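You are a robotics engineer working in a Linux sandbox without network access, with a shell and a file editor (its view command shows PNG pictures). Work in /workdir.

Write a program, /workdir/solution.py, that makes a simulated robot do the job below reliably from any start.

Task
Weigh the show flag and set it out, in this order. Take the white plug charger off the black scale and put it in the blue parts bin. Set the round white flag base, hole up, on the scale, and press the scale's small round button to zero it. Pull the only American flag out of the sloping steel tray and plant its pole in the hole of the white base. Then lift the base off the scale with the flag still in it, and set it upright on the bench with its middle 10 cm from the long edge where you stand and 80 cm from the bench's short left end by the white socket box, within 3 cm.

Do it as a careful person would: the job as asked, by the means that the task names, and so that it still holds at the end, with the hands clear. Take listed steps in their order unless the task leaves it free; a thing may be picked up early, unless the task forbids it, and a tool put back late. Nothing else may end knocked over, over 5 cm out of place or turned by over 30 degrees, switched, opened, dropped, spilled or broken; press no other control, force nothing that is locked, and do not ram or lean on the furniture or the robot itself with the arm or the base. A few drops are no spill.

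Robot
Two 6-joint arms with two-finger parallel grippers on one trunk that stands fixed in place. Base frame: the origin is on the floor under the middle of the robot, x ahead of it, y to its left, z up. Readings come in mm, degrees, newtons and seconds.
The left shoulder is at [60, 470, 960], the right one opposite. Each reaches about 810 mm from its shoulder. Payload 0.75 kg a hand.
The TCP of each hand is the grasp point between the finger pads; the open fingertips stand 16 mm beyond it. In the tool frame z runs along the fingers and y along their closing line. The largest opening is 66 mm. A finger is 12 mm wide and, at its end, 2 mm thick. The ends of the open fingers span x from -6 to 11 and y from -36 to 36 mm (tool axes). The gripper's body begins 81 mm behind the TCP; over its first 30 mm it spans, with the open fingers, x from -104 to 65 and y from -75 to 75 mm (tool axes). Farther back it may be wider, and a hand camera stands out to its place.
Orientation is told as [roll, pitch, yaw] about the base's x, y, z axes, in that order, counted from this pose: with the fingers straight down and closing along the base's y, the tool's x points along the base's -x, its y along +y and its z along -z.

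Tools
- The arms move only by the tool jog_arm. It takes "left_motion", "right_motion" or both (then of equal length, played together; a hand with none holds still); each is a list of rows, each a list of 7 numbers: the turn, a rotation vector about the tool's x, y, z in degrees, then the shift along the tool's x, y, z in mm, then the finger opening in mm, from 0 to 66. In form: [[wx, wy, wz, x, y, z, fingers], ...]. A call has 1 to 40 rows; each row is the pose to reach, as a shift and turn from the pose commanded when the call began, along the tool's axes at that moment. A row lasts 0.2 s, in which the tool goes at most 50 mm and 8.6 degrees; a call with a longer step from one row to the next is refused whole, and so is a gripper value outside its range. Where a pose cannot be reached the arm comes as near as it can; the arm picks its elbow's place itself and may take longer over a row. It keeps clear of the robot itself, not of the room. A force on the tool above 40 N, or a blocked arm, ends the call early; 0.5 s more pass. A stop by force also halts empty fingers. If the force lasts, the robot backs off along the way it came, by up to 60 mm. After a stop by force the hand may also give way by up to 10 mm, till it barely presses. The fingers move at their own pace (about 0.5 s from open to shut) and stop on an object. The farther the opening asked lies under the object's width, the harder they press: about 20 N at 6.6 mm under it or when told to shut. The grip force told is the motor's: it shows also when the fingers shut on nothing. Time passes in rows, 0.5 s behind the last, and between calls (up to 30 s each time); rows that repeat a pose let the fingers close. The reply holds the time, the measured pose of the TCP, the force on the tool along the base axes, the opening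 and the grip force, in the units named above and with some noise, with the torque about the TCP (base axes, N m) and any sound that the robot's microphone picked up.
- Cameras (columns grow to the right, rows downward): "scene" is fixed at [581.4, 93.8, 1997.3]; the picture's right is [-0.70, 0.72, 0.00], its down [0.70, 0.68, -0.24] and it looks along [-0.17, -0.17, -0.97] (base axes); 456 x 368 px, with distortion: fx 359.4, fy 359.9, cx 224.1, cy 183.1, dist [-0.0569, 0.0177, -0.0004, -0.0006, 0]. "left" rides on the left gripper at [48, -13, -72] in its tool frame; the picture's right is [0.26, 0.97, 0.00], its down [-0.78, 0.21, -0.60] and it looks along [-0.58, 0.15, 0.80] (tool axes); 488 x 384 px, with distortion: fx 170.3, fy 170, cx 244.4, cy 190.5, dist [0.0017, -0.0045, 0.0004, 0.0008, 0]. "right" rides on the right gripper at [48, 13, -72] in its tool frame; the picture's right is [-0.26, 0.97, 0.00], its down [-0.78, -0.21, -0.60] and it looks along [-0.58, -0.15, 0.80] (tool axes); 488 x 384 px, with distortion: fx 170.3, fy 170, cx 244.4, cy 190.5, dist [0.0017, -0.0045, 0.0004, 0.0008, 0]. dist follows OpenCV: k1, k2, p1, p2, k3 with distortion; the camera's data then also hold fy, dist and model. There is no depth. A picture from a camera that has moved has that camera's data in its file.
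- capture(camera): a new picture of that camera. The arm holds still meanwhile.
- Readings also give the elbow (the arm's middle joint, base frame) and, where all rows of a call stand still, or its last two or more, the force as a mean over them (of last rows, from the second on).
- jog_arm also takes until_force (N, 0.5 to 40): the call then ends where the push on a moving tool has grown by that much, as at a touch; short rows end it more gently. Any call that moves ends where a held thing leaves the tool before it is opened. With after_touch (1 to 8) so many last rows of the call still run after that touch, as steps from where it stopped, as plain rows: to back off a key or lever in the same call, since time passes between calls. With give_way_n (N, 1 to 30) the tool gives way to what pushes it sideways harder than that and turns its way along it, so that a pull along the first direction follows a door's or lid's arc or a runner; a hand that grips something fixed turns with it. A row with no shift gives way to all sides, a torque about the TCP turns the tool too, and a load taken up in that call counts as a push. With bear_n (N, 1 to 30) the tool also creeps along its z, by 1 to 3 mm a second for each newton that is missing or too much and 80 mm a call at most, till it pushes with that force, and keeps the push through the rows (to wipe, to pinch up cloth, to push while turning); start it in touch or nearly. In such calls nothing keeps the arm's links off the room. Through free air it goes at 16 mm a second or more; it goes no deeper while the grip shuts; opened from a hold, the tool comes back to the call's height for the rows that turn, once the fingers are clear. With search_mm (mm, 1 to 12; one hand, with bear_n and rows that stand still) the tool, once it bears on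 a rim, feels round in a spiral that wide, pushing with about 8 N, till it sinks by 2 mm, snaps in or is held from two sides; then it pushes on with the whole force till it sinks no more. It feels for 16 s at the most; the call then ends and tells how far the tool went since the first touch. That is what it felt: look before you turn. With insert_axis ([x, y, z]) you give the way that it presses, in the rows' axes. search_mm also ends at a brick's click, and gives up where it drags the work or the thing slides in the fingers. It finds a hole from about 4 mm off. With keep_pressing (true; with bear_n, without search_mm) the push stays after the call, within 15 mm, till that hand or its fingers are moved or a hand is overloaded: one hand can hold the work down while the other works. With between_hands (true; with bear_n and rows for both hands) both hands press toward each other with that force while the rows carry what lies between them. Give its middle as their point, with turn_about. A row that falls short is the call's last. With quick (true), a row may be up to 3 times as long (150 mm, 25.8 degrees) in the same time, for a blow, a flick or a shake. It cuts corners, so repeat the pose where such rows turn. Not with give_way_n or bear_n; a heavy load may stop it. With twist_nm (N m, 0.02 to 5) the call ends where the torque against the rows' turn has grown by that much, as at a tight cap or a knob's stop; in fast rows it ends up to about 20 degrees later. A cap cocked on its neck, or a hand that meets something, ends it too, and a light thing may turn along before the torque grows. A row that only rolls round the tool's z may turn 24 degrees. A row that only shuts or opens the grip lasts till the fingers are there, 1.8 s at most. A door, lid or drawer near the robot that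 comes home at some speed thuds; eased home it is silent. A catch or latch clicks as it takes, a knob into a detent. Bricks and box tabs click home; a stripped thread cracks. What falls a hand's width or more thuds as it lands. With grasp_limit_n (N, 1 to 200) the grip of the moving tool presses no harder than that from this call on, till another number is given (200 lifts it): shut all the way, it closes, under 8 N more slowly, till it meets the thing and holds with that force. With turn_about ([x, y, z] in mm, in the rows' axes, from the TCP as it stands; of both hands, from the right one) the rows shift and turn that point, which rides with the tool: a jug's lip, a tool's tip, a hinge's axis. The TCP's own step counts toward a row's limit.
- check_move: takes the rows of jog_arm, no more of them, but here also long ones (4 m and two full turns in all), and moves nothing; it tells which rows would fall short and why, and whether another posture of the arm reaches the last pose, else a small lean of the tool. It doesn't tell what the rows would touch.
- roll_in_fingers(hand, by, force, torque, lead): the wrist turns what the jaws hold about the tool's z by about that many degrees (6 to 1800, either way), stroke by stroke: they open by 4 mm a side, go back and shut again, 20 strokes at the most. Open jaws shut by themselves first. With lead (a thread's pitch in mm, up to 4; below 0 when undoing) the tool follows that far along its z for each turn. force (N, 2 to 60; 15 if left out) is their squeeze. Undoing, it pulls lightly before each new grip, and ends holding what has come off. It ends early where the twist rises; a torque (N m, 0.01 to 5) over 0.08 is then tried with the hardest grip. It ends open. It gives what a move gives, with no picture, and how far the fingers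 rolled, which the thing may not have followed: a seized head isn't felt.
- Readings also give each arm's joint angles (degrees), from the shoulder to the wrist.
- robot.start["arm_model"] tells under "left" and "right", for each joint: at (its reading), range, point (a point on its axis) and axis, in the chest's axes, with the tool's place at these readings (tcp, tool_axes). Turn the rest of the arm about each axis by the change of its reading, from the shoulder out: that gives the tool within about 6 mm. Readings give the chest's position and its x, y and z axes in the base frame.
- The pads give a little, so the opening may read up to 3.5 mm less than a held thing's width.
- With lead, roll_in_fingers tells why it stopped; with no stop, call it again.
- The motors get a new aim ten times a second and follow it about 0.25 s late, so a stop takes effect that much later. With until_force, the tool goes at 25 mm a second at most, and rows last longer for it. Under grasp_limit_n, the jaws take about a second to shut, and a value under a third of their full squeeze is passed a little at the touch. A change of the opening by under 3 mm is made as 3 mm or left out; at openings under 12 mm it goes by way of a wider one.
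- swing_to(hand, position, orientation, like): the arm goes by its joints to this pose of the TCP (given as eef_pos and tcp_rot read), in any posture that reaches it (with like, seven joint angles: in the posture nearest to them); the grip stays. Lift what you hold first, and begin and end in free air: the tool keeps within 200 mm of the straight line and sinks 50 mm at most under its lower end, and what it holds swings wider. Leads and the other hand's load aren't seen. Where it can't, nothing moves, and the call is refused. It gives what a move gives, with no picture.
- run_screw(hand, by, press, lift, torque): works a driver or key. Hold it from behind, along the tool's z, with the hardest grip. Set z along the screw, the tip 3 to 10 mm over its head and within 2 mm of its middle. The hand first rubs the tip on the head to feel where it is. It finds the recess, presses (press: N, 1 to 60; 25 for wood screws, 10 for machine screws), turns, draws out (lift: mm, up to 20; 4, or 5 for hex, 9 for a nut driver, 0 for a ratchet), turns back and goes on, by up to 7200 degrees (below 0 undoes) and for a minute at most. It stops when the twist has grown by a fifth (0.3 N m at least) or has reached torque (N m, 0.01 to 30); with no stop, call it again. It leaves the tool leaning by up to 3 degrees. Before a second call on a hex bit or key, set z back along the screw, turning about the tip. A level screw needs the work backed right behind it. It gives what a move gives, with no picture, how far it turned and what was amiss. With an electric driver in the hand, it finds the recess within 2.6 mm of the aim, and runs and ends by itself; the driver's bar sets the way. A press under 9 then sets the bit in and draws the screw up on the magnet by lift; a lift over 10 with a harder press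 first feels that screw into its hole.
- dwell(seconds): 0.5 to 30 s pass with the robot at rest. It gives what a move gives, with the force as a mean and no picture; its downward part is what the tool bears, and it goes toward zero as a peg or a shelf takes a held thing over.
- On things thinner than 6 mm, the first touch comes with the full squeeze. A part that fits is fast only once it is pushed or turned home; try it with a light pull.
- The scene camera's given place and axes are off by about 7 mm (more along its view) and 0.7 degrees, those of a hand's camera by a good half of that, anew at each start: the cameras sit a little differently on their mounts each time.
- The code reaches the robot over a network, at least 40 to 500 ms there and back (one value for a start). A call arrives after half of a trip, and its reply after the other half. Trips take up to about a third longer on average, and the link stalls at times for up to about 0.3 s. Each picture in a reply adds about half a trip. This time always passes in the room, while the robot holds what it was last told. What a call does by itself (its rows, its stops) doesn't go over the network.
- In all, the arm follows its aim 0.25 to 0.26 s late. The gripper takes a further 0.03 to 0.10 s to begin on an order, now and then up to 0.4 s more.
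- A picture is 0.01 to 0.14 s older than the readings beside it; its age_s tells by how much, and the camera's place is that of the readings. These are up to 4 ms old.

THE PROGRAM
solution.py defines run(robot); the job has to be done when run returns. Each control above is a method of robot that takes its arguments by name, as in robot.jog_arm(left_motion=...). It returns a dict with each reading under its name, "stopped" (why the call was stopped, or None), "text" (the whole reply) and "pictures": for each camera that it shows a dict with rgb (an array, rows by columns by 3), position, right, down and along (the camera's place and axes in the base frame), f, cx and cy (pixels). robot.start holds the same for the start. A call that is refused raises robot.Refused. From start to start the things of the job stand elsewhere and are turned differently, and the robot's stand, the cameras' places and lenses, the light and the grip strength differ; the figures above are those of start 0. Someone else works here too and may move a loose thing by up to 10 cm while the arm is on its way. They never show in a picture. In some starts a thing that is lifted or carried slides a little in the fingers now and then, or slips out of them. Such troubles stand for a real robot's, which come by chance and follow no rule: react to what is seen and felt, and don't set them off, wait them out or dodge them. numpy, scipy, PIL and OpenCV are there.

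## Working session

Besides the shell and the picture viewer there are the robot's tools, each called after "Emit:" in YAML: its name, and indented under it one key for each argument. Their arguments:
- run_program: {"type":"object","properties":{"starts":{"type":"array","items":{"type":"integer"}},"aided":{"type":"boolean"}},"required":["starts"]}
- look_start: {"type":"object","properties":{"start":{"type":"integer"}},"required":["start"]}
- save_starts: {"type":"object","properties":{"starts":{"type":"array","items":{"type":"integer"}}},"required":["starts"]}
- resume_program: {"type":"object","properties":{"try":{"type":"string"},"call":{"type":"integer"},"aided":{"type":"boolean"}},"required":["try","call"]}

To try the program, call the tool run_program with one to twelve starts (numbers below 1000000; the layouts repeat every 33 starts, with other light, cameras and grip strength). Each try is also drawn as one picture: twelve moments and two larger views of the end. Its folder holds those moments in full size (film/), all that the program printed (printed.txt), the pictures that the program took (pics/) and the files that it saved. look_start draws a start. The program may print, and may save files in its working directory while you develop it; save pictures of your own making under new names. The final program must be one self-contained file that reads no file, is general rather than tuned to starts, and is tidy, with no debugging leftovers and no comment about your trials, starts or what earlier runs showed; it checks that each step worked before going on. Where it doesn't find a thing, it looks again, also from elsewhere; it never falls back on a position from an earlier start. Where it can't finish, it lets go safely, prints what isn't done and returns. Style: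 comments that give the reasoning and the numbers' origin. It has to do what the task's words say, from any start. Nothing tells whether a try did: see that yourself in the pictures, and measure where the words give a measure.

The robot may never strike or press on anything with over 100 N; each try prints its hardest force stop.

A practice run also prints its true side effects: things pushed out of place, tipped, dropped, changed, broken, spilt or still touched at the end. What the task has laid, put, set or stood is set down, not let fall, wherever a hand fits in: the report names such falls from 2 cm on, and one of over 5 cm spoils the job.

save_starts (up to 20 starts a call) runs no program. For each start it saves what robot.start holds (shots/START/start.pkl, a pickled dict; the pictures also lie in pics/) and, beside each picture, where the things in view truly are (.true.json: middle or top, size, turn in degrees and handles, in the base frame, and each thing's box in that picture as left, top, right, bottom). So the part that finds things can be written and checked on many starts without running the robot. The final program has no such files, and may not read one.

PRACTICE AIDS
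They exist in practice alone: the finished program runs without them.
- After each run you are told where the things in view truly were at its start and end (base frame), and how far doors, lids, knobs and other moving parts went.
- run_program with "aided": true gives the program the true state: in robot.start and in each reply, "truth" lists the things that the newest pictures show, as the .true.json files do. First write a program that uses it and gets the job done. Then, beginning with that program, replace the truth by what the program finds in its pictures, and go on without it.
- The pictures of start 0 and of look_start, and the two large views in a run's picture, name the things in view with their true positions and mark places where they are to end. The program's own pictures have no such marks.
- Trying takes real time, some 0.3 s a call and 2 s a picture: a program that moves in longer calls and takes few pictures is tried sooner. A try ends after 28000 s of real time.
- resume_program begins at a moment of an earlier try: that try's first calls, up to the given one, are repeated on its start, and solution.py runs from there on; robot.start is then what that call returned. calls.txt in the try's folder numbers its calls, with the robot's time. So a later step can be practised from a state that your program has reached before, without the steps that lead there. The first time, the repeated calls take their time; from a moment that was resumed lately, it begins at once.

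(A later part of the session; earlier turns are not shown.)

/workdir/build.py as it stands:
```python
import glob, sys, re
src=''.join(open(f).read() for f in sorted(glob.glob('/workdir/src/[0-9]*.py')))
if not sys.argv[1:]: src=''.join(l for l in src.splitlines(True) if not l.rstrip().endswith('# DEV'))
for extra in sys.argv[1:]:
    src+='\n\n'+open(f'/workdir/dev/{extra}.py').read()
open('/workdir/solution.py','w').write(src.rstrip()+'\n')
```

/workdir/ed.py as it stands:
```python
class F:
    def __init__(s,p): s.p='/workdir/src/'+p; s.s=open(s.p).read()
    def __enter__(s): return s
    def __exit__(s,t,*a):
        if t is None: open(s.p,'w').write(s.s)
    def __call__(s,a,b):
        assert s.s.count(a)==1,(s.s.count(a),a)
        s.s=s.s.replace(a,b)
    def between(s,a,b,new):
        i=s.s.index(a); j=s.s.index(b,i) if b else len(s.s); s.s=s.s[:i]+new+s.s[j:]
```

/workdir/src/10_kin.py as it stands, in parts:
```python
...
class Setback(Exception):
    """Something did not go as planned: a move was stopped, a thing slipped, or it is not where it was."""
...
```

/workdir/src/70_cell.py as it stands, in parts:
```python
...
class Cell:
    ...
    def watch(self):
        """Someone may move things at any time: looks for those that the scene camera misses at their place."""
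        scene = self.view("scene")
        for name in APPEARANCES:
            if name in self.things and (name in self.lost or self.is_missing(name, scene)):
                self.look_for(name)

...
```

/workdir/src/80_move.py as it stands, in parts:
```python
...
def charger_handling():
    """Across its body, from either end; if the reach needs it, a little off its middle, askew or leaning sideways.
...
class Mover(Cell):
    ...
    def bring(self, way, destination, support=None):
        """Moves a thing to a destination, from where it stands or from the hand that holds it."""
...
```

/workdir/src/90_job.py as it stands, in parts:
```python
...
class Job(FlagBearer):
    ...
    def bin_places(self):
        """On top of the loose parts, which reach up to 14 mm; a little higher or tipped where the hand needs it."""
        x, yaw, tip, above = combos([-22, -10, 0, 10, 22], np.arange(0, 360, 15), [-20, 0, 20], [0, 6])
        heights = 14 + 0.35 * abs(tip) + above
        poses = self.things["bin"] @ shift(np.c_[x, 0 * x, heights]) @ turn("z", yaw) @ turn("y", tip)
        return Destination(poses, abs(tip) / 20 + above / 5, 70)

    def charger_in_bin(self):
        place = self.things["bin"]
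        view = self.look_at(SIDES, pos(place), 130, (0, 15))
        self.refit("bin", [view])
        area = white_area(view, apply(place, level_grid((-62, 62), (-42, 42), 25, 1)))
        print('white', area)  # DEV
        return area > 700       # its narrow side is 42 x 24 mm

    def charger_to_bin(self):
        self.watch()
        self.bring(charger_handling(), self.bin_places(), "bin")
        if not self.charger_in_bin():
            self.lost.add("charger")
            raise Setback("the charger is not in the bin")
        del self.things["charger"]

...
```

View /workdir/v/a.png

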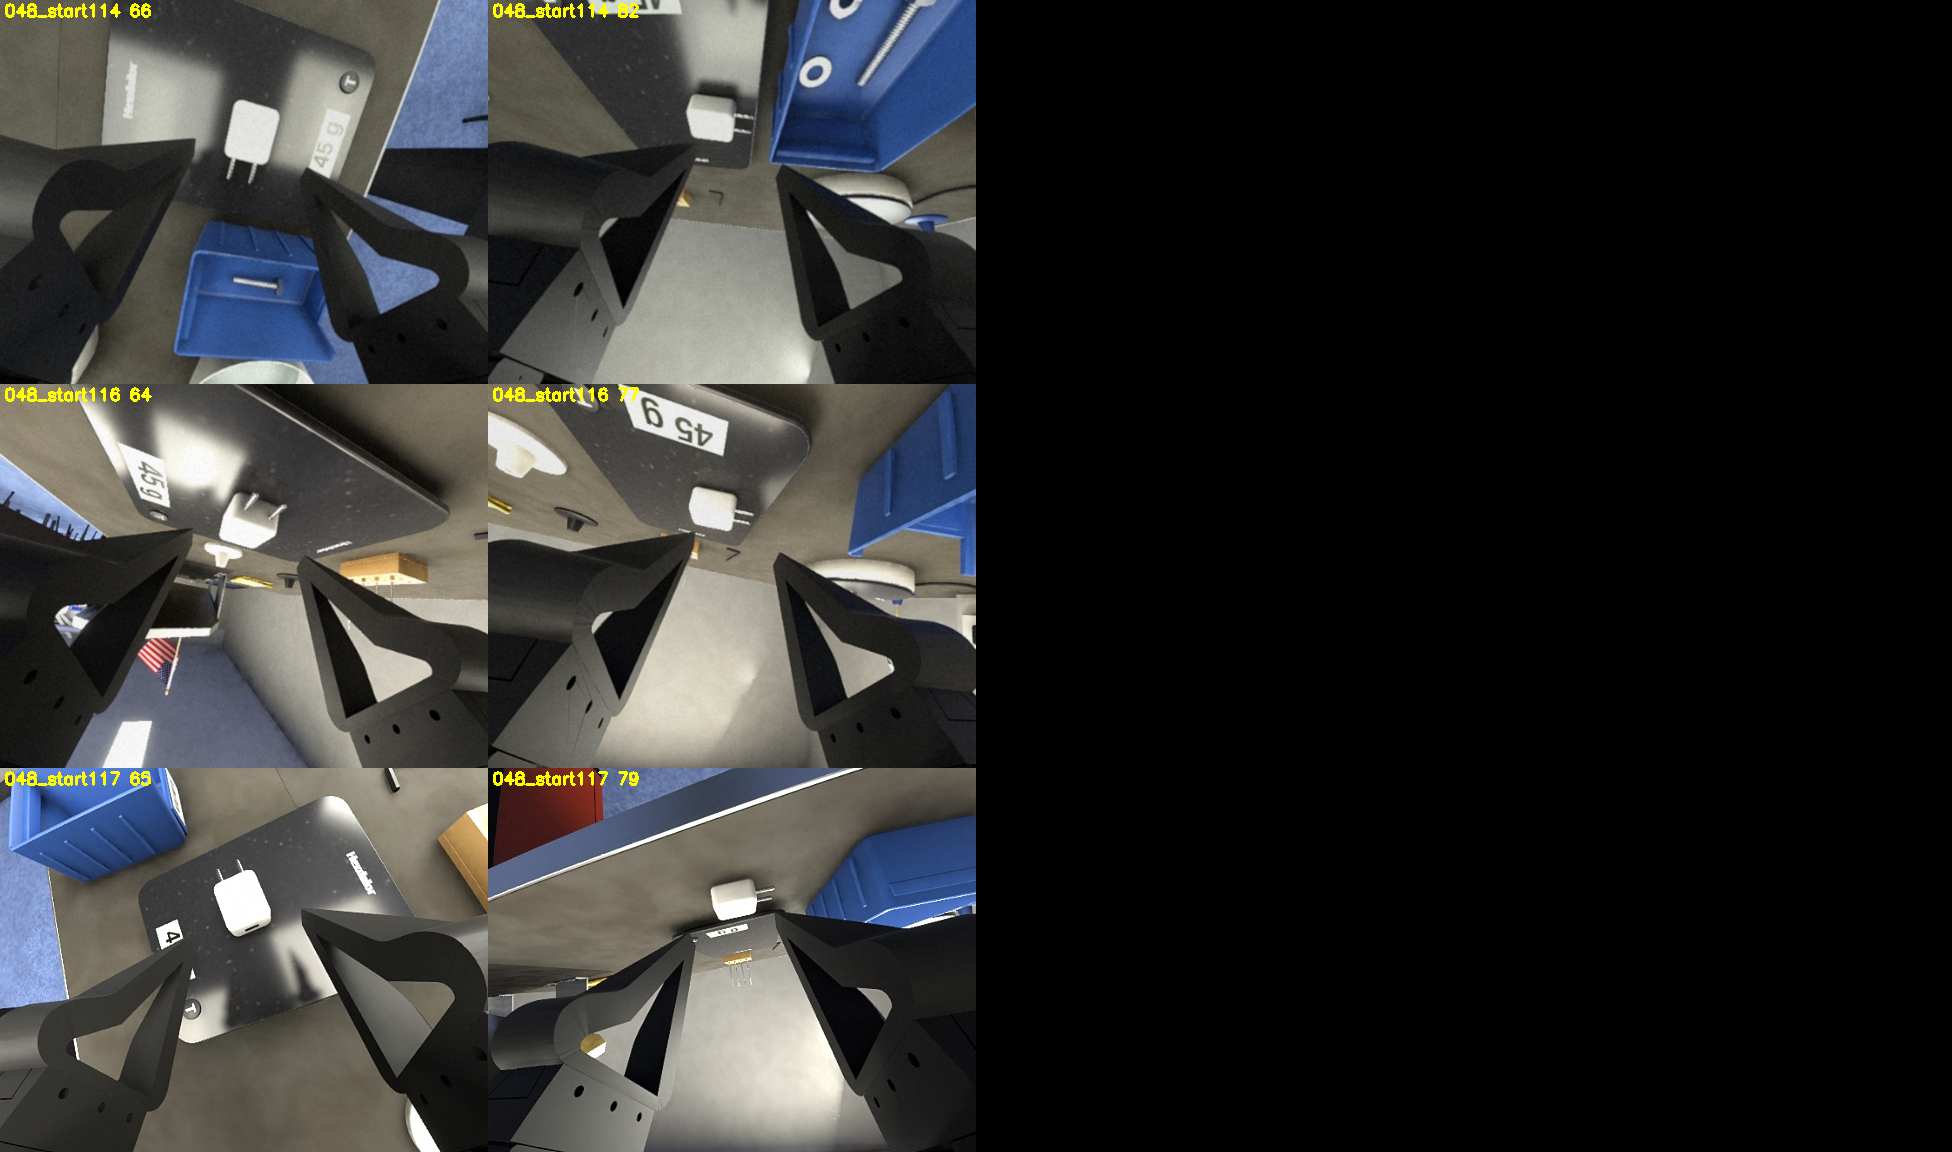

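```bash
cd /workdir && export OMP_NUM_THREADS=1 && python - <<'E'
from ed import F
with F('90_job.py') as r:
    r.between("    def charger_to_bin(self):","    def pan_places",'''    def charger_to_bin(self):
        if not ("charger" in self.lost and self.charger_in_bin()):      # it may have slipped right into it
            self.watch()
            self.bring(charger_handling(), self.bin_places(), "bin")
            if not self.charger_in_bin():
                self.lost.add("charger")
                raise Setback("the charger is not in the bin")
        del self.things["charger"]

''')
E
python build.py state log
```

```text
(no output)
```

Emit:
run_program:
  starts: [124,125,126,127,128,129,130,131,132,134]
  aided: true

```text
start 124: the program ran to its end; ended at 472 s after 201 calls; force stops 0; side effects: none; picture: runs/049_start124/film.png
truly, at the start (base frame, mm): plug charger middle [533.0, 20.0, 820.0], turned 90.0 degrees; parts bin middle [463.0, 193.0, 822.0], turned -115.0 degrees; flag desk stand middle [602.0, -235.0, 806.0], turned 67.0 degrees; kitchen scale pan top [561.0, 0.0, 808.0], turned -90.0 degrees; kitchen scale tare button middle [457.0, -55.0, 809.0], slid to -0.0 (shut 0.0, open 2.0); small american flag middle [539.0, -480.0, 1082.0], turned -57.0 degrees; white stand's hole top [602.0, -235.0, 797.0], turned 67.0 degrees; demo bench top [710.0, -40.0, 790.0], turned 90.0 degrees; degreaser spray trigger middle [397.0, 584.0, 1015.0], turned to -0.0 degrees (shut 0.0, open 20.0); degreaser spray middle [410.0, 550.0, 925.0], turned -70.0 degrees; flag cloth middle [500.0, -528.0, 1110.0], its own corners [[541.0, -486.0, 1093.0], [463.0, -561.0, 1035.0], [428.0, -497.0, 1094.0], [540.0, -510.0,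 1191.0]], 41% lying open; sponge bowl middle [410.0, 375.0, 815.0], turned 90.0 degrees
truly, at the end (base frame, mm): plug charger middle [473.0, 191.0, 815.0], turned 74.0 degrees; parts bin middle [463.0, 193.0, 822.0], turned -115.0 degrees; flag desk stand middle [436.0, -154.0, 806.0], turned 72.0 degrees; kitchen scale pan top [562.0, 0.0, 808.0], turned -90.0 degrees; kitchen scale tare button middle [458.0, -55.0, 809.0], slid to -0.0 (shut 0.0, open 2.0); small american flag middle [433.0, -158.0, 937.0], turned 4.0 degrees; white stand's hole top [436.0, -154.0, 797.0], turned 72.0 degrees; demo bench top [710.0, -40.0, 790.0], turned 90.0 degrees; degreaser spray middle [410.0, 550.0, 925.0], turned -70.0 degrees; flag cloth middle [437.0, -204.0, 970.0], its own corners [[437.0, -158.0, 949.0], [450.0, -254.0, 897.0], [370.0, -228.0, 937.0], [434.0, -162.0, 1051.0]], 48% lying open
truly, parts that move: kitchen scale tare button slides from 0 (shut) to 2 (open) mm: -0 at the start, -0 to 2 on the way, -0 at the end; degreaser spray trigger turns from 0 (shut) to 20 (open) degrees: -0 at the start, -0 to -0 on the way, -0 at the end; turntable plate turns from 0 (shut) to 360 (open) degrees: 0.4 at the start, 0.4 to 0.4 on the way, 0.4 at the end
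== [64] survey
white 1957
== [88] charger_to_bin
   look_for base
== [116] base_to_scale
   [125] heard: click
zero 0.942502
== [130] zero_scale
 pull 0 pull 4 pull 8 pull 11 pull 14 pull 20 pull 24 pull 30   foot 1 -1.5   foot 1 -1.5
   sight base [ 0.83 -0.61] foot [-0.49 -0.35] rise 0.5 hi -0.5 dist 181 cross 91  0.8 -0.8/-2.6>-8.4  -0.7 -2.5/-17.5>-24.4
   deep 1 [array([ 0.01,  0.75, 24.07]), array([-1.88,  1.28, 24.8 ])]
== [180] plant_flag
goal miss [-0.46 -0.23  0.  ]
== [198] set_out
The job is done.
calls 201 pics 58 cpu 14

start 125: the program ran to its end; ended at 588 s after 251 calls; force stops 0; side effects: none; picture: runs/049_start125/film.png
truly, at the start (base frame, mm): plug charger middle [530.0, 230.0, 820.0], turned 90.0 degrees; parts bin middle [480.0, 360.0, 822.0], turned -90.0 degrees; flag desk stand middle [480.0, 20.0, 806.0], turned -23.0 degrees; kitchen scale pan top [558.0, 210.0, 808.0], turned -90.0 degrees; kitchen scale tare button middle [454.0, 155.0, 809.0], slid to -0.0 (shut 0.0, open 2.0); small american flag middle [589.0, -330.0, 1082.0], turned -57.0 degrees; white stand's hole top [480.0, 20.0, 797.0], turned -23.0 degrees; demo bench top [760.0, 110.0, 790.0], turned 90.0 degrees; flag cloth middle [550.0, -378.0, 1110.0], its own corners [[591.0, -336.0, 1093.0], [513.0, -411.0, 1035.0], [478.0, -347.0, 1094.0], [590.0, -360.0, 1191.0]], 41% lying open; locating pin middle [574.0, -484.0, 947.0], turned 90.0 degrees; locating pin middle [574.0, -500.0, 943.0], turned 90.0 degrees; locating pin middle [607.0, -404.0, 968.0], turned 90.0 degrees; sponge bowl middle [460.0, 525.0, 815.0], turned 90.0 degrees; degreaser spray middle [460.0, 700.0, 925.0], turned -70.0 degrees; bolt middle [480.0, 375.0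, 803.0], turned 0.0 degrees
truly, at the end (base frame, mm): plug charger middle [482.0, 368.0, 815.0], turned 93.0 degrees; parts bin middle [480.0, 360.0, 822.0], turned -90.0 degrees; flag desk stand middle [486.0, -6.0, 806.0], turned 6.0 degrees; kitchen scale pan top [558.0, 210.0, 808.0], turned -90.0 degrees; kitchen scale tare button middle [454.0, 155.0, 809.0], slid to -0.0 (shut 0.0, open 2.0); small american flag middle [490.0, -1.0, 937.0], turned 158.0 degrees; white stand's hole top [486.0, -6.0, 797.0], turned 6.0 degrees; demo bench top [760.0, 110.0, 790.0], turned 90.0 degrees; degreaser spray middle [460.0, 700.0, 925.0], turned -70.0 degrees
truly, parts that move: kitchen scale tare button slides from 0 (shut) to 2 (open) mm: -0 at the start, -0 to 2 on the way, -0 at the end; degreaser spray trigger turns from 0 (shut) to 20 (open) degrees: -0 at the start, -0 to -0 on the way, -0 at the end; turntable plate turns from 0 (shut) to 360 (open) degrees: 0.3 at the start, 0.3 to 0.3 on the way, 0.3 at the end
== [63] survey
white 1954
== [87] charger_to_bin
   [102] STOP stopped in row 8 (left hand): the held thing left the tool; the commanded pose is now the measured one
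Setback: left arm: stopped in row 8 (left hand): the held thing left the tool; the commanded pose is now the measured one.
   look_for base
== [130] base_to_scale
   [138] heard: click
zero 0.9185717
== [143] zero_scale
 pull 0 pull 4 pull 8 pull 12 pull 19 pull 23 pull 28   foot 1 -1.1   foot 1 -0.7
   sight base [-1.37  1.23] foot [-1.49 -0.21] rise 0.4 hi 0.4 dist 295 cross -69  -0.1 -0.1/-4.7>-8.7  -0.7 0.4/-20.4>-23.5
   deep 1 [array([-0.6 ,  0.06, 23.84]), array([-0.1 ,  0.37, 24.01])]
== [214] plant_flag
   [226] STOP stopped in row 11 (left hand): the held thing left the tool; the commanded pose is now the measured one
Setback: left arm: stopped in row 11 (left hand): the held thing left the tool; the commanded pose is now the measured one.
   look_for base
goal miss [ 3.46 -2.59  0.  ]
== [249] set_out
The job is done.
calls 251 pics 70 cpu 17

start 126: the program ran to its end; ended at 462 s after 195 calls; force stops 0; side effects: none; picture: runs/049_start126/film.png
truly, at the start (base frame, mm): plug charger middle [530.0, 120.0, 820.0], turned 90.0 degrees; parts bin middle [476.0, 249.0, 822.0], turned 88.0 degrees; flag desk stand middle [564.0, -164.0, 806.0], turned 27.0 degrees; kitchen scale pan top [558.0, 100.0, 808.0], turned -90.0 degrees; kitchen scale tare button middle [454.0, 45.0, 809.0], slid to -0.0 (shut 0.0, open 2.0); small american flag middle [589.0, -430.0, 1082.0], turned -57.0 degrees; white stand's hole top [564.0, -164.0, 797.0], turned 27.0 degrees; demo bench top [760.0, 10.0, 790.0], turned 90.0 degrees; degreaser spray middle [460.0, 600.0, 925.0], turned -70.0 degrees; sponge bowl middle [460.0, 425.0, 815.0], turned 90.0 degrees
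truly, at the end (base frame, mm): plug charger middle [476.0, 259.0, 814.0], turned 90.0 degrees; parts bin middle [476.0, 249.0, 822.0], turned 88.0 degrees; flag desk stand middle [487.0, -107.0, 806.0], turned 62.0 degrees; kitchen scale pan top [558.0, 100.0, 808.0], turned -90.0 degrees; small american flag middle [489.0, -113.0, 937.0], turned -3.0 degrees; white stand's hole top [487.0, -107.0, 797.0], turned 62.0 degrees; demo bench top [760.0, 10.0, 790.0], turned 90.0 degrees; degreaser spray middle [460.0, 600.0, 925.0], turned -70.0 degrees
truly, parts that move: kitchen scale tare button slides from 0 (shut) to 2 (open) mm: -0 at the start, -0 to 2 on the way, -0 at the end; degreaser spray trigger turns from 0 (shut) to 20 (open) degrees: -0 at the start, -0 to -0 on the way, -0 at the end; turntable plate turns from 0 (shut) to 360 (open) degrees: 0.3 at the start, 0.3 to 0.3 on the way, 0.3 at the end
== [61] survey
white 1951
== [81] charger_to_bin
== [104] base_to_scale
   [115] heard: click
zero 0.82748675
== [120] zero_scale
 pull 0 pull 6 pull 12 pull 17 pull 23 pull 29   foot 1 -1.0   foot 1 -2.4
   sight base [-0.4   0.65] foot [-1.83 -0.81] rise 1.2 hi -0.1 dist 178 cross 96  -0.4 0.3/-4.5>-7.2  -0.4 1.2/-18.0>-23.3
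   deep 1 [array([ 0.31, -0.49, 22.35]), array([ 0.69, -1.38, 22.51])]
== [170] plant_flag
goal miss [ 0.87 -2.52  0.  ]
== [193] set_out
The job is done.
calls 195 pics 57 cpu 14

start 127: the program ran to its end; ended at 441 s after 219 calls; force stops 0; side effects: none; picture: runs/049_start127/film.png
truly, at the start (base frame, mm): plug charger middle [594.0, -180.0, 820.0], turned 90.0 degrees; parts bin middle [505.0, -38.0, 822.0], turned 96.0 degrees; flag desk stand middle [581.0, -366.0, 806.0], turned 173.0 degrees; kitchen scale pan top [622.0, -200.0, 808.0], turned -90.0 degrees; kitchen scale tare button middle [518.0, -255.0, 809.0], slid to -0.0 (shut 0.0, open 2.0); small american flag middle [539.0, -680.0, 1082.0], turned -57.0 degrees; white stand's hole top [581.0, -366.0, 797.0], turned 173.0 degrees; demo bench top [710.0, -240.0, 790.0], turned 90.0 degrees; degreaser spray middle [410.0, 350.0, 925.0], turned -70.0 degrees; lid middle [400.0, 670.0, 818.0], turned 100.0 degrees; display turntable plug middle [605.0, 379.0, 880.0], turned 0.0 degrees
truly, at the end (base frame, mm): plug charger middle [495.0, -26.0, 811.0], turned 94.0 degrees; parts bin middle [505.0, -38.0, 822.0], turned 96.0 degrees; flag desk stand middle [435.0, -357.0, 806.0], turned 134.0 degrees; kitchen scale pan top [622.0, -200.0, 808.0], turned -90.0 degrees; kitchen scale tare button middle [518.0, -255.0, 809.0], slid to -0.0 (shut 0.0, open 2.0); small american flag middle [442.0, -357.0, 937.0], turned 64.0 degrees; white stand's hole top [435.0, -357.0, 797.0], turned 134.0 degrees; demo bench top [710.0, -240.0, 790.0], turned 90.0 degrees; flag cloth middle [487.0, -374.0, 969.0], its own corners [[444.0, -353.0, 949.0], [537.0, -388.0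, 896.0], [478.0, -446.0, 940.0], [450.0, -354.0, 1050.0]], 48% lying open; degreaser spray middle [410.0, 350.0, 925.0], turned -70.0 degrees
truly, parts that move: kitchen scale tare button slides from 0 (shut) to 2 (open) mm: -0 at the start, -0 to 2 on the way, -0 at the end; turntable plate turns from 0 (shut) to 360 (open) degrees: 0.3 at the start, 0.3 to 0.3 on the way, 0.3 at the end; degreaser spray trigger turns from 0 (shut) to 20 (open) degrees: -0 at the start, -0 to -0 on the way, -0 at the end; button slides from 0 (shut) to 2 (open) mm: -0 at the start, -0 to -0 on the way, -0 at the end
== [63] survey
white 1923
== [82] charger_to_bin
== [105] base_to_scale
   [118] heard: click
zero -0.11446093
zero 0.9408797
== [125] zero_scale
 pull -0 pull 5 pull 12 pull 18 pull 26   foot 1 1.1   foot 1 2.1
   sight base [0.2  1.33] foot [0.31 1.04] rise -2.6 hi 1.6 dist 293 cross 90  -0.0 0.8/0.6>0.6
   sight base [ 0.09 -0.54] foot [0.93 0.82] rise -0.6 hi 1.7 dist 294 cross 90  -1.5 -1.5/0.2>0.1
   sight base [ 0.26 -0.23] foot [-0.99 -1.28] rise 0.2 hi 1.9 dist 294 cross 91  0.5 0.7/0.0>-0.1
   sight base [0.4 0.1] foot [0.21 0.18] rise 0.3 hi 1.8 dist 294 cross 91  0.2 -1.0/-4.5>-7.8  0.5 0.5/-16.5>-22.3
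   deep 2 [array([-0.57, -0.93, 25.11]), array([-0.27, -1.05, 22.23])]
== [194] plant_flag
goal miss [1.06 0.82 0.  ]
== [216] set_out
The job is done.
calls 219 pics 64 cpu 15

start 128: the program ran to its end; ended at 495 s after 210 calls; force stops 0; side effects: none; picture: runs/049_start128/film.png
truly, at the start (base frame, mm): plug charger middle [530.0, 7.0, 820.0], turned 90.0 degrees; parts bin middle [480.0, 137.0, 822.0], turned -90.0 degrees; flag desk stand middle [507.0, -175.0, 806.0], turned -177.0 degrees; kitchen scale pan top [558.0, -13.0, 808.0], turned -90.0 degrees; kitchen scale tare button middle [454.0, -68.0, 809.0], slid to -0.0 (shut 0.0, open 2.0); small american flag middle [589.0, -530.0, 1082.0], turned -57.0 degrees; white stand's hole top [507.0, -175.0, 797.0], turned -177.0 degrees; demo bench top [760.0, -90.0, 790.0], turned 90.0 degrees; degreaser spray trigger middle [447.0, 534.0, 1015.0], turned to -0.0 degrees (shut 0.0, open 20.0); degreaser spray middle [460.0, 500.0, 925.0], turned -70.0 degrees; sponge bowl middle [460.0, 325.0, 815.0], turned 90.0 degrees
truly, at the end (base frame, mm): plug charger middle [491.0, 145.0, 816.0], turned 93.0 degrees; parts bin middle [480.0, 137.0, 822.0], turned -90.0 degrees; flag desk stand middle [482.0, -202.0, 806.0], turned 139.0 degrees; kitchen scale pan top [558.0, -13.0, 808.0], turned -90.0 degrees; kitchen scale tare button middle [454.0, -68.0, 809.0], slid to -0.0 (shut 0.0, open 2.0); small american flag middle [484.0, -207.0, 937.0], turned 19.0 degrees; white stand's hole top [482.0, -202.0, 797.0], turned 139.0 degrees; demo bench top [760.0, -90.0, 790.0], turned 90.0 degrees; flag cloth middle [501.0, -251.0, 969.0], its own corners [[488.0, -206.0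, 949.0], [525.0, -296.0, 896.0], [442.0, -293.0, 939.0], [489.0, -211.0, 1051.0]], 47% lying open
truly, parts that move: kitchen scale tare button slides from 0 (shut) to 2 (open) mm: -0 at the start, -0 to 1 on the way, -0 at the end; degreaser spray trigger turns from 0 (shut) to 20 (open) degrees: -0 at the start, -0 to -0 on the way, -0 at the end; turntable plate turns from 0 (shut) to 360 (open) degrees: 0.3 at the start, 0.3 to 0.3 on the way, 0.3 at the end
== [61] survey
   look_for charger
Setback: the charger has been moved.
white 2051
== [97] charger_to_bin
   look_for base
== [122] base_to_scale
   [129] heard: click
zero 0.2104869
zero 0.9375263
== [136] zero_scale
 pull 0 pull 5 pull 10 pull 14 pull 17 pull 20 pull 24 pull 30   foot 1 -1.0   foot 1 -0.9
   sight base [0.63 2.74] foot [1.6  0.12] rise -0.3 hi -0.6 dist 181 cross 92  0.3 -0.1/-4.5>-7.6  0.0 0.2/-19.1>-23.4
   deep 2 [array([-0.13, -0.64, 23.32]), array([-0.54, -1.37, 23.24])]
== [189] plant_flag
goal miss [-1.98  4.93  0.  ]
== [208] set_out
The job is done.
calls 210 pics 64 cpu 16

start 129: the program ran to its end; ended at 441 s after 204 calls; force stops 0; side effects: none; picture: runs/049_start129/film.png
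truly, at the start (base frame, mm): plug charger middle [499.0, -30.0, 820.0], turned 90.0 degrees; parts bin middle [473.0, 151.0, 822.0], turned -104.0 degrees; flag desk stand middle [649.0, -199.0, 806.0], turned -161.0 degrees; kitchen scale pan top [527.0, -50.0, 808.0], turned -90.0 degrees; kitchen scale tare button middle [423.0, -105.0, 809.0], slid to -0.0 (shut 0.0, open 2.0); small american flag middle [589.0, -530.0, 1082.0], turned -57.0 degrees; white stand's hole top [649.0, -199.0, 797.0], turned -161.0 degrees; demo bench top [760.0, -90.0, 790.0], turned 90.0 degrees; degreaser spray trigger middle [447.0, 534.0, 1015.0], turned to -0.0 degrees (shut 0.0, open 20.0); degreaser spray middle [460.0, 500.0, 925.0], turned -70.0 degrees; sponge bowl middle [460.0, 325.0, 815.0], turned 90.0 degrees
truly, at the end (base frame, mm): plug charger middle [479.0, 156.0, 816.0], turned 74.0 degrees; parts bin middle [473.0, 151.0, 822.0], turned -104.0 degrees; flag desk stand middle [487.0, -201.0, 806.0], turned 169.0 degrees; kitchen scale pan top [527.0, -50.0, 808.0], turned -90.0 degrees; kitchen scale tare button middle [423.0, -105.0, 809.0], slid to -0.0 (shut 0.0, open 2.0); small american flag middle [482.0, -205.0, 937.0], turned -1.0 degrees; white stand's hole top [487.0, -201.0, 797.0], turned 169.0 degrees; demo bench top [760.0, -90.0, 790.0], turned 90.0 degrees; degreaser spray middle [460.0, 500.0, 925.0], turned -70.0 degrees; flag cloth middle [479.0, -250.0, 969.0], its own corners [[485.0, -205.0, 949.0], [487.0, -299.0, 895.0], [410.0, -262.0, 935.0], [481.0, -209.0, 1051.0]], 48% lying open
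truly, parts that move: kitchen scale tare button slides from 0 (shut) to 2 (open) mm: -0 at the start, -0 to 2 on the way, -0 at the end; degreaser spray trigger turns from 0 (shut) to 20 (open) degrees: -0 at the start, -0 to -0 on the way, -0 at the end; turntable plate turns from 0 (shut) to 360 (open) degrees: 0.3 at the start, 0.3 to 0.3 on the way, 0.3 at the end
== [64] survey
white 2157
== [85] charger_to_bin
== [106] base_to_scale
   [116] heard: click
zero 0.9354604
== [121] zero_scale
 pull 1 pull 5 pull 9 pull 14 pull 19 pull 24 pull 29   foot 1 1.9   foot 1 -0.1
   sight base [0.71 0.44] foot [ 1.73 -0.54] rise -0.2 hi -0.9 dist 182 cross 85  -1.1 -0.3/0.0>-0.1
   sight base [1.43 0.35] foot [-0.73 -0.06] rise -0.4 hi -0.2 dist 183 cross 85  -0.3 -0.5/-3.2>-6.7  0.4 1.3/-20.3>-24.3
   deep 1 [array([-0.71, -1.7 , 23.98]), array([ 0.93, -2.36, 24.64])]
== [181] plant_flag
goal miss [2.6  3.85 0.  ]
== [200] set_out
The job is done.
calls 204 pics 59 cpu 15

start 130: the program ran to its end; ended at 432 s after 192 calls; force stops 0; side effects: none; picture: runs/049_start130/film.png
truly, at the start (base frame, mm): plug charger middle [480.0, 85.0, 820.0], turned 90.0 degrees; parts bin middle [420.0, 223.0, 822.0], turned 94.0 degrees; flag desk stand middle [440.0, -210.0, 806.0], turned 26.0 degrees; kitchen scale pan top [508.0, 65.0, 808.0], turned -90.0 degrees; kitchen scale tare button middle [404.0, 10.0, 809.0], slid to -0.0 (shut 0.0, open 2.0); small american flag middle [539.0, -480.0, 1082.0], turned -57.0 degrees; white stand's hole top [440.0, -210.0, 797.0], turned 26.0 degrees; demo bench top [710.0, -40.0, 790.0], turned 90.0 degrees; degreaser spray trigger middle [397.0, 584.0, 1015.0], turned to -0.0 degrees (shut 0.0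, open 20.0); degreaser spray middle [410.0, 550.0, 925.0], turned -70.0 degrees; flag cloth middle [500.0, -528.0, 1110.0], its own corners [[541.0, -486.0, 1093.0], [463.0, -561.0, 1035.0], [428.0, -497.0, 1094.0], [540.0, -510.0, 1191.0]], 41% lying open; sponge bowl middle [410.0, 375.0, 815.0], turned 90.0 degrees
truly, at the end (base frame, mm): plug charger middle [414.0, 234.0, 811.0], turned 97.0 degrees; parts bin middle [420.0, 223.0, 822.0], turned 95.0 degrees; flag desk stand middle [433.0, -153.0, 806.0], turned 71.0 degrees; kitchen scale pan top [508.0, 65.0, 808.0], turned -90.0 degrees; kitchen scale tare button middle [404.0, 10.0, 809.0], slid to -0.0 (shut 0.0, open 2.0); small american flag middle [428.0, -156.0, 937.0], turned -5.0 degrees; white stand's hole top [433.0, -153.0, 797.0], turned 71.0 degrees; demo bench top [710.0, -40.0, 790.0], turned 90.0 degrees; degreaser spray middle [410.0, 550.0, 925.0], turned -70.0 degrees; flag cloth middle [424.0, -202.0, 970.0], its own corners [[431.0, -156.0, 949.0], [430.0, -253.0, 896.0], [355.0, -214.0, 936.0], [427.0, -160.0, 1051.0]], 48% lying open
truly, parts that move: kitchen scale tare button slides from 0 (shut) to 2 (open) mm: -0 at the start, -0 to 2 on the way, -0 at the end; degreaser spray trigger turns from 0 (shut) to 20 (open) degrees: -0 at the start, -0 to -0 on the way, -0 at the end; turntable plate turns from 0 (shut) to 360 (open) degrees: 0.3 at the start, 0.3 to 0.3 on the way, 0.3 at the end
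== [63] survey
white 1756
== [84] charger_to_bin
== [107] base_to_scale
   [119] heard: click
zero 0.9577178
== [124] zero_scale
 pull -0 pull 7 pull 14 pull 21   foot 1 -1.1   foot 1 1.5
   sight base [1.38 0.14] foot [-0.85 -0.16] rise 0.0 hi 0.9 dist 153 cross 97  -0.2 0.8/-3.9>-6.4  0.8 -0.5/-20.0>-23.3
   deep 1 [array([-0.75, -0.61, 24.57]), array([ 0.06, -0.26, 22.61])]
== [170] plant_flag
goal miss [-2.46  2.15  0.  ]
== [189] set_out
The job is done.
calls 192 pics 57 cpu 14

start 131: the program ran to its end; ended at 418 s after 195 calls; force stops 0; side effects: none; picture: runs/049_start131/film.png
truly, at the start (base frame, mm): plug charger middle [480.0, 155.0, 820.0], turned 90.0 degrees; parts bin middle [432.0, 307.0, 822.0], turned 87.0 degrees; flag desk stand middle [478.0, -119.0, 806.0], turned 21.0 degrees; kitchen scale pan top [508.0, 135.0, 808.0], turned -90.0 degrees; kitchen scale tare button middle [404.0, 80.0, 809.0], slid to -0.0 (shut 0.0, open 2.0); small american flag middle [539.0, -380.0, 1082.0], turned -57.0 degrees; white stand's hole top [478.0, -119.0, 797.0], turned 21.0 degrees; demo bench top [710.0, 60.0, 790.0], turned 90.0 degrees; degreaser spray middle [410.0, 650.0, 925.0], turned -70.0 degrees; flag cloth middle [500.0, -428.0, 1110.0], its own corners [[541.0, -386.0, 1093.0], [463.0, -461.0, 1035.0], [428.0, -397.0, 1094.0], [540.0, -410.0, 1191.0]], 41% lying open; sponge bowl middle [410.0, 475.0, 815.0], turned 90.0 degrees; washer middle [408.0, 330.0, 795.0], turned 177.0 degrees; nut middle [453.0, 328.0, 798.0], turned 177.0 degrees
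truly, at the end (base frame, mm): plug charger middle [433.0, 318.0, 814.0], turned 86.0 degrees; parts bin middle [432.0, 307.0, 822.0], turned 87.0 degrees; flag desk stand middle [432.0, -56.0, 806.0], turned 81.0 degrees; kitchen scale pan top [508.0, 135.0, 808.0], turned -90.0 degrees; kitchen scale tare button middle [404.0, 80.0, 809.0], slid to -0.0 (shut 0.0, open 2.0); small american flag middle [435.0, -61.0, 937.0], turned 32.0 degrees; white stand's hole top [432.0, -56.0, 797.0], turned 81.0 degrees; demo bench top [710.0, 60.0, 790.0], turned 90.0 degrees; degreaser spray trigger middle [397.0, 684.0, 1015.0], turned to -0.0 degrees (shut 0.0, open 20.0); degreaser spray middle [410.0, 650.0, 925.0], turned -70.0 degrees; sponge bowl middle [410.0, 475.0, 815.0], turned 90.0 degrees
truly, parts that move: kitchen scale tare button slides from 0 (shut) to 2 (open) mm: -0 at the start, -0 to 2 on the way, -0 at the end; degreaser spray trigger turns from 0 (shut) to 20 (open) degrees: -0 at the start, -0 to -0 on the way, -0 at the end; turntable plate turns from 0 (shut) to 360 (open) degrees: 0.3 at the start, 0.3 to 0.3 on the way, 0.3 at the end
== [60] survey
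white 1761
== [80] charger_to_bin
== [98] base_to_scale
   [107] heard: click
zero 0.8984163
== [112] zero_scale
 pull 0 pull 5 pull 11 pull 17 pull 23 pull 30   foot 1 -0.4   foot 1 -1.5
   sight base [3.15 5.08] foot [-0.55 -0.19] rise 0.3 hi 0.2 dist 172 cross 91  -0.8 -0.1/-3.0>-6.3  0.4 0.6/-19.3>-23.0
   deep 1 [array([-0.49, -0.56, 23.58]), array([ 0.11, -0.3 , 23.52])]
== [167] plant_flag
   look_for base
goal miss [-4.73 -0.67  0.  ]
== [193] set_out
The job is done.
calls 195 pics 58 cpu 15

start 132: the program ran to its end; ended at 474 s after 223 calls; force stops 0; side effects: none; picture: runs/049_start132/film.png
truly, at the start (base frame, mm): plug charger middle [569.0, 220.0, 820.0], turned 90.0 degrees; parts bin middle [487.0, 383.0, 822.0], turned -86.0 degrees; flag desk stand middle [533.0, 37.0, 806.0], turned 59.0 degrees; kitchen scale pan top [597.0, 200.0, 808.0], turned -90.0 degrees; kitchen scale tare button middle [493.0, 145.0, 809.0], slid to -0.0 (shut 0.0, open 2.0); small american flag middle [539.0, -280.0, 1082.0], turned -57.0 degrees; white stand's hole top [533.0, 37.0, 797.0], turned 59.0 degrees; demo bench top [710.0, 160.0, 790.0], turned 90.0 degrees; flag cloth middle [500.0, -328.0, 1110.0], its own corners [[541.0, -286.0, 1093.0], [463.0, -361.0, 1035.0], [428.0, -297.0, 1094.0], [540.0, -310.0, 1191.0]], 41% lying open; locating pin middle [524.0, -418.0, 951.0], turned 90.0 degrees; locating pin middle [524.0, -434.0, 947.0], turned 90.0 degrees; locating pin middle [524.0, -450.0, 943.0], turned 90.0 degrees; locating pin middle [524.0, -466.0, 939.0], turned 90.0 degrees; locating pin middle [524.0, -482.0, 934.0], turned 90.0 degrees; locating pin middle [557.0, -354.0, 968.0], turned 90.0 degrees
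truly, at the end (base frame, mm): plug charger middle [491.0, 388.0, 815.0], turned 96.0 degrees; parts bin middle [487.0, 383.0, 822.0], turned -86.0 degrees; flag desk stand middle [439.0, 44.0, 806.0], turned 103.0 degrees; kitchen scale pan top [597.0, 200.0, 808.0], turned -90.0 degrees; kitchen scale tare button middle [493.0, 145.0, 809.0], slid to -0.0 (shut 0.0, open 2.0); small american flag middle [445.0, 40.0, 937.0], turned 71.0 degrees; white stand's hole top [439.0, 44.0, 797.0], turned 103.0 degrees; demo bench top [710.0, 160.0, 790.0], turned 90.0 degrees; locating pin middle [557.0, -354.0, 968.0], turned 90.0 degrees; degreaser spray middle [410.0, 750.0, 925.0], turned -70.0 degrees; sponge bowl middle [410.0, 575.0, 815.0], turned 90.0 degrees
truly, parts that move: kitchen scale tare button slides from 0 (shut) to 2 (open) mm: -0 at the start, -0 to 2 on the way, -0 at the end; degreaser spray trigger turns from 0 (shut) to 20 (open) degrees: -0 at the start, -0 to -0 on the way, -0 at the end; turntable plate turns from 0 (shut) to 360 (open) degrees: 0.4 at the start, 0.4 to 0.4 on the way, 0.4 at the end
== [65] survey
white 1880
== [85] charger_to_bin
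== [105] base_to_scale
   [113] heard: click
zero 0.92876714
== [118] zero_scale
 pull 0 pull 7 pull 15 pull 21 pull 27   foot 1 0.5   foot 1 0.3
   sight base [ 0.97 -0.34] foot [0.18 1.  ] rise 0.9 hi -1.1 dist 233 cross -88  0.6 0.7/0.6>0.3
   sight base [-0.14 -0.42] foot [ 0.3  -0.53] rise 0.1 hi -0.7 dist 232 cross -88  -1.0 1.2/1.2>0.3
   sight base [ 1.08 -1.32] foot [ 0.15 -0.5 ] rise -0.5 hi -0.7 dist 232 cross -87  0.5 -0.3/-2.9>-6.3  1.0 -0.6/-17.3>-23.1
   deep 1 [array([ 0.76,  0.31, 22.24]), array([-0.95,  0.08, 23.28])]
== [197] plant_flag
goal miss [ 6.71 -0.44  0.  ]
== [220] set_out
The job is done.
calls 223 pics 63 cpu 16

start 134: the program ran to its end; ended at 438 s after 200 calls; force stops 0; side effects: none; picture: runs/049_start134/film.png
truly, at the start (base frame, mm): plug charger middle [446.0, 120.0, 820.0], turned 90.0 degrees; parts bin middle [390.0, 308.0, 822.0], turned 102.0 degrees; flag desk stand middle [622.0, -69.0, 806.0], turned 126.0 degrees; kitchen scale pan top [474.0, 100.0, 808.0], turned -90.0 degrees; kitchen scale tare button middle [370.0, 45.0, 809.0], slid to -0.0 (shut 0.0, open 2.0); small american flag middle [539.0, -380.0, 1082.0], turned -57.0 degrees; white stand's hole top [622.0, -69.0, 797.0], turned 126.0 degrees; demo bench top [710.0, 60.0, 790.0], turned 90.0 degrees; flag cloth middle [500.0, -428.0, 1110.0], its own corners [[541.0, -386.0, 1093.0], [463.0, -461.0, 1035.0], [428.0, -397.0, 1094.0], [540.0, -410.0, 1191.0]], 41% lying open; degreaser spray middle [410.0, 650.0, 925.0], turned -70.0 degrees; sponge bowl middle [410.0, 475.0, 815.0], turned 90.0 degrees; washer middle [361.0, 324.0, 795.0], turned -168.0 degrees; nut middle [405.0, 334.0, 798.0], turned -168.0 degrees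; bolt middle [393.0, 293.0, 803.0], turned -168.0 degrees
truly, at the end (base frame, mm): plug charger middle [385.0, 322.0, 811.0], turned 103.0 degrees; parts bin middle [390.0, 308.0, 822.0], turned 102.0 degrees; flag desk stand middle [434.0, -57.0, 806.0], turned 89.0 degrees; kitchen scale pan top [474.0, 100.0, 808.0], turned -90.0 degrees; kitchen scale tare button middle [370.0, 45.0, 809.0], slid to -0.0 (shut 0.0, open 2.0); small american flag middle [439.0, -62.0, 937.0], turned 23.0 degrees; white stand's hole top [434.0, -57.0, 797.0], turned 89.0 degrees; demo bench top [710.0, 60.0, 790.0], turned 90.0 degrees; degreaser spray middle [410.0, 650.0, 925.0], turned -70.0 degrees; sponge bowl middle [410.0, 475.0, 815.0], turned 90.0 degrees
truly, parts that move: kitchen scale tare button slides from 0 (shut) to 2 (open) mm: -0 at the start, -0 to 1.1 on the way, -0 at the end; degreaser spray trigger turns from 0 (shut) to 20 (open) degrees: -0 at the start, -0 to -0 on the way, -0 at the end; turntable plate turns from 0 (shut) to 360 (open) degrees: 0.3 at the start, 0.3 to 0.3 on the way, 0.3 at the end
== [62] survey
white 1745
== [85] charger_to_bin
   look_for base
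== [108] base_to_scale
   [117] heard: click
zero 0.93200517
== [122] zero_scale
 pull -0 pull 6 pull 13 pull 20 pull 27   foot 1 -1.0   foot 1 -2.0
   sight base [ 1.05 -2.53] foot [-2.71 -1.04] rise 2.3 hi 0.3 dist 176 cross 92  0.1 -0.1/2.0>1.4
   sight base [0.38 0.6 ] foot [0.33 0.02] rise 0.4 hi 0.2 dist 176 cross 94  -0.5 1.1/-3.4>-8.0  -0.5 0.8/-18.4>-22.1
   deep 1 [array([-0.53,  0.13, 22.89]), array([ 0.52,  0.57, 21.  ])]
== [174] plant_flag
goal miss [-2.94 -2.86  0.  ]
== [198] set_out
The job is done.
calls 200 pics 60 cpu 15
```

```bash
cd /workdir && ls && wc -l src/* && cat build.py && awk 'length>120 {print FILENAME": "FNR": "length}' src/* | wc -l
```

```text
S.py
allthings.py
ba1.py
ba2.py
ba3.py
ba5.pkl
bak
build.py
cal1.py
cal8.pkl
common.py
dev
ds
ed.py
feas.py
feas2.py
fr.py
mk.py
p5.pkl
p5b.pkl
pics
runs
sheet.py
shots
solution.py
src
start0
tab.py
tb.py
tb2.py
tb3.py
tb4.py
tb5.py
tbc.py
tbin.py
tbn.py
tc.py
tc2.py
tc3.py
tc4.py
tcreep.py
td.py
tdeep.py
tdeep2.py
tdisp.py
tent.py
tf.py
tf2.py
tf3.py
tfe2.py
tfe3.py
tfe4.py
tfe5.py
tfe6.py
tfe7.py
tfeas.py
tft.py
tg.py
tgr.py
tgr2.py
tgr3.py
th.py
th2.py
th3.py
tl.py
tl2.py
tmask.py
tmoved.py
tms.py
tmv.py
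tmv2.py
tmv3.py
toff.py
tp.py
tp2.py
tpf.py
tpk.py
tpk2.py
tpl.py
tpl2.py
tpr.py
tpy.py
tpy2.py
tq.py
ts.py
ts2.py
tshape.py
tsi.py
tsi2.py
tsl2.py
tslip.py
tstop.py
tsw.py
twh.py
v
vw.py
   158 src/10_kin.py
   270 src/20_world.py
   155 src/30_view.py
   323 src/35_find.py
   155 src/40_calib.py
   187 src/50_arm.py
   261 src/70_cell.py
   208 src/80_move.py
   285 src/85_flag.py
   205 src/90_job.py
  2207 total
import glob, sys, re
src=''.join(open(f).read() for f in sorted(glob.glob('/workdir/src/[0-9]*.py')))
if not sys.argv[1:]: src=''.join(l for l in src.splitlines(True) if not l.rstrip().endswith('# DEV'))
for extra in sys.argv[1:]:
    src+='\n\n'+open(f'/workdir/dev/{extra}.py').read()
open('/workdir/solution.py','w').write(src.rstrip()+'\n')
11
```

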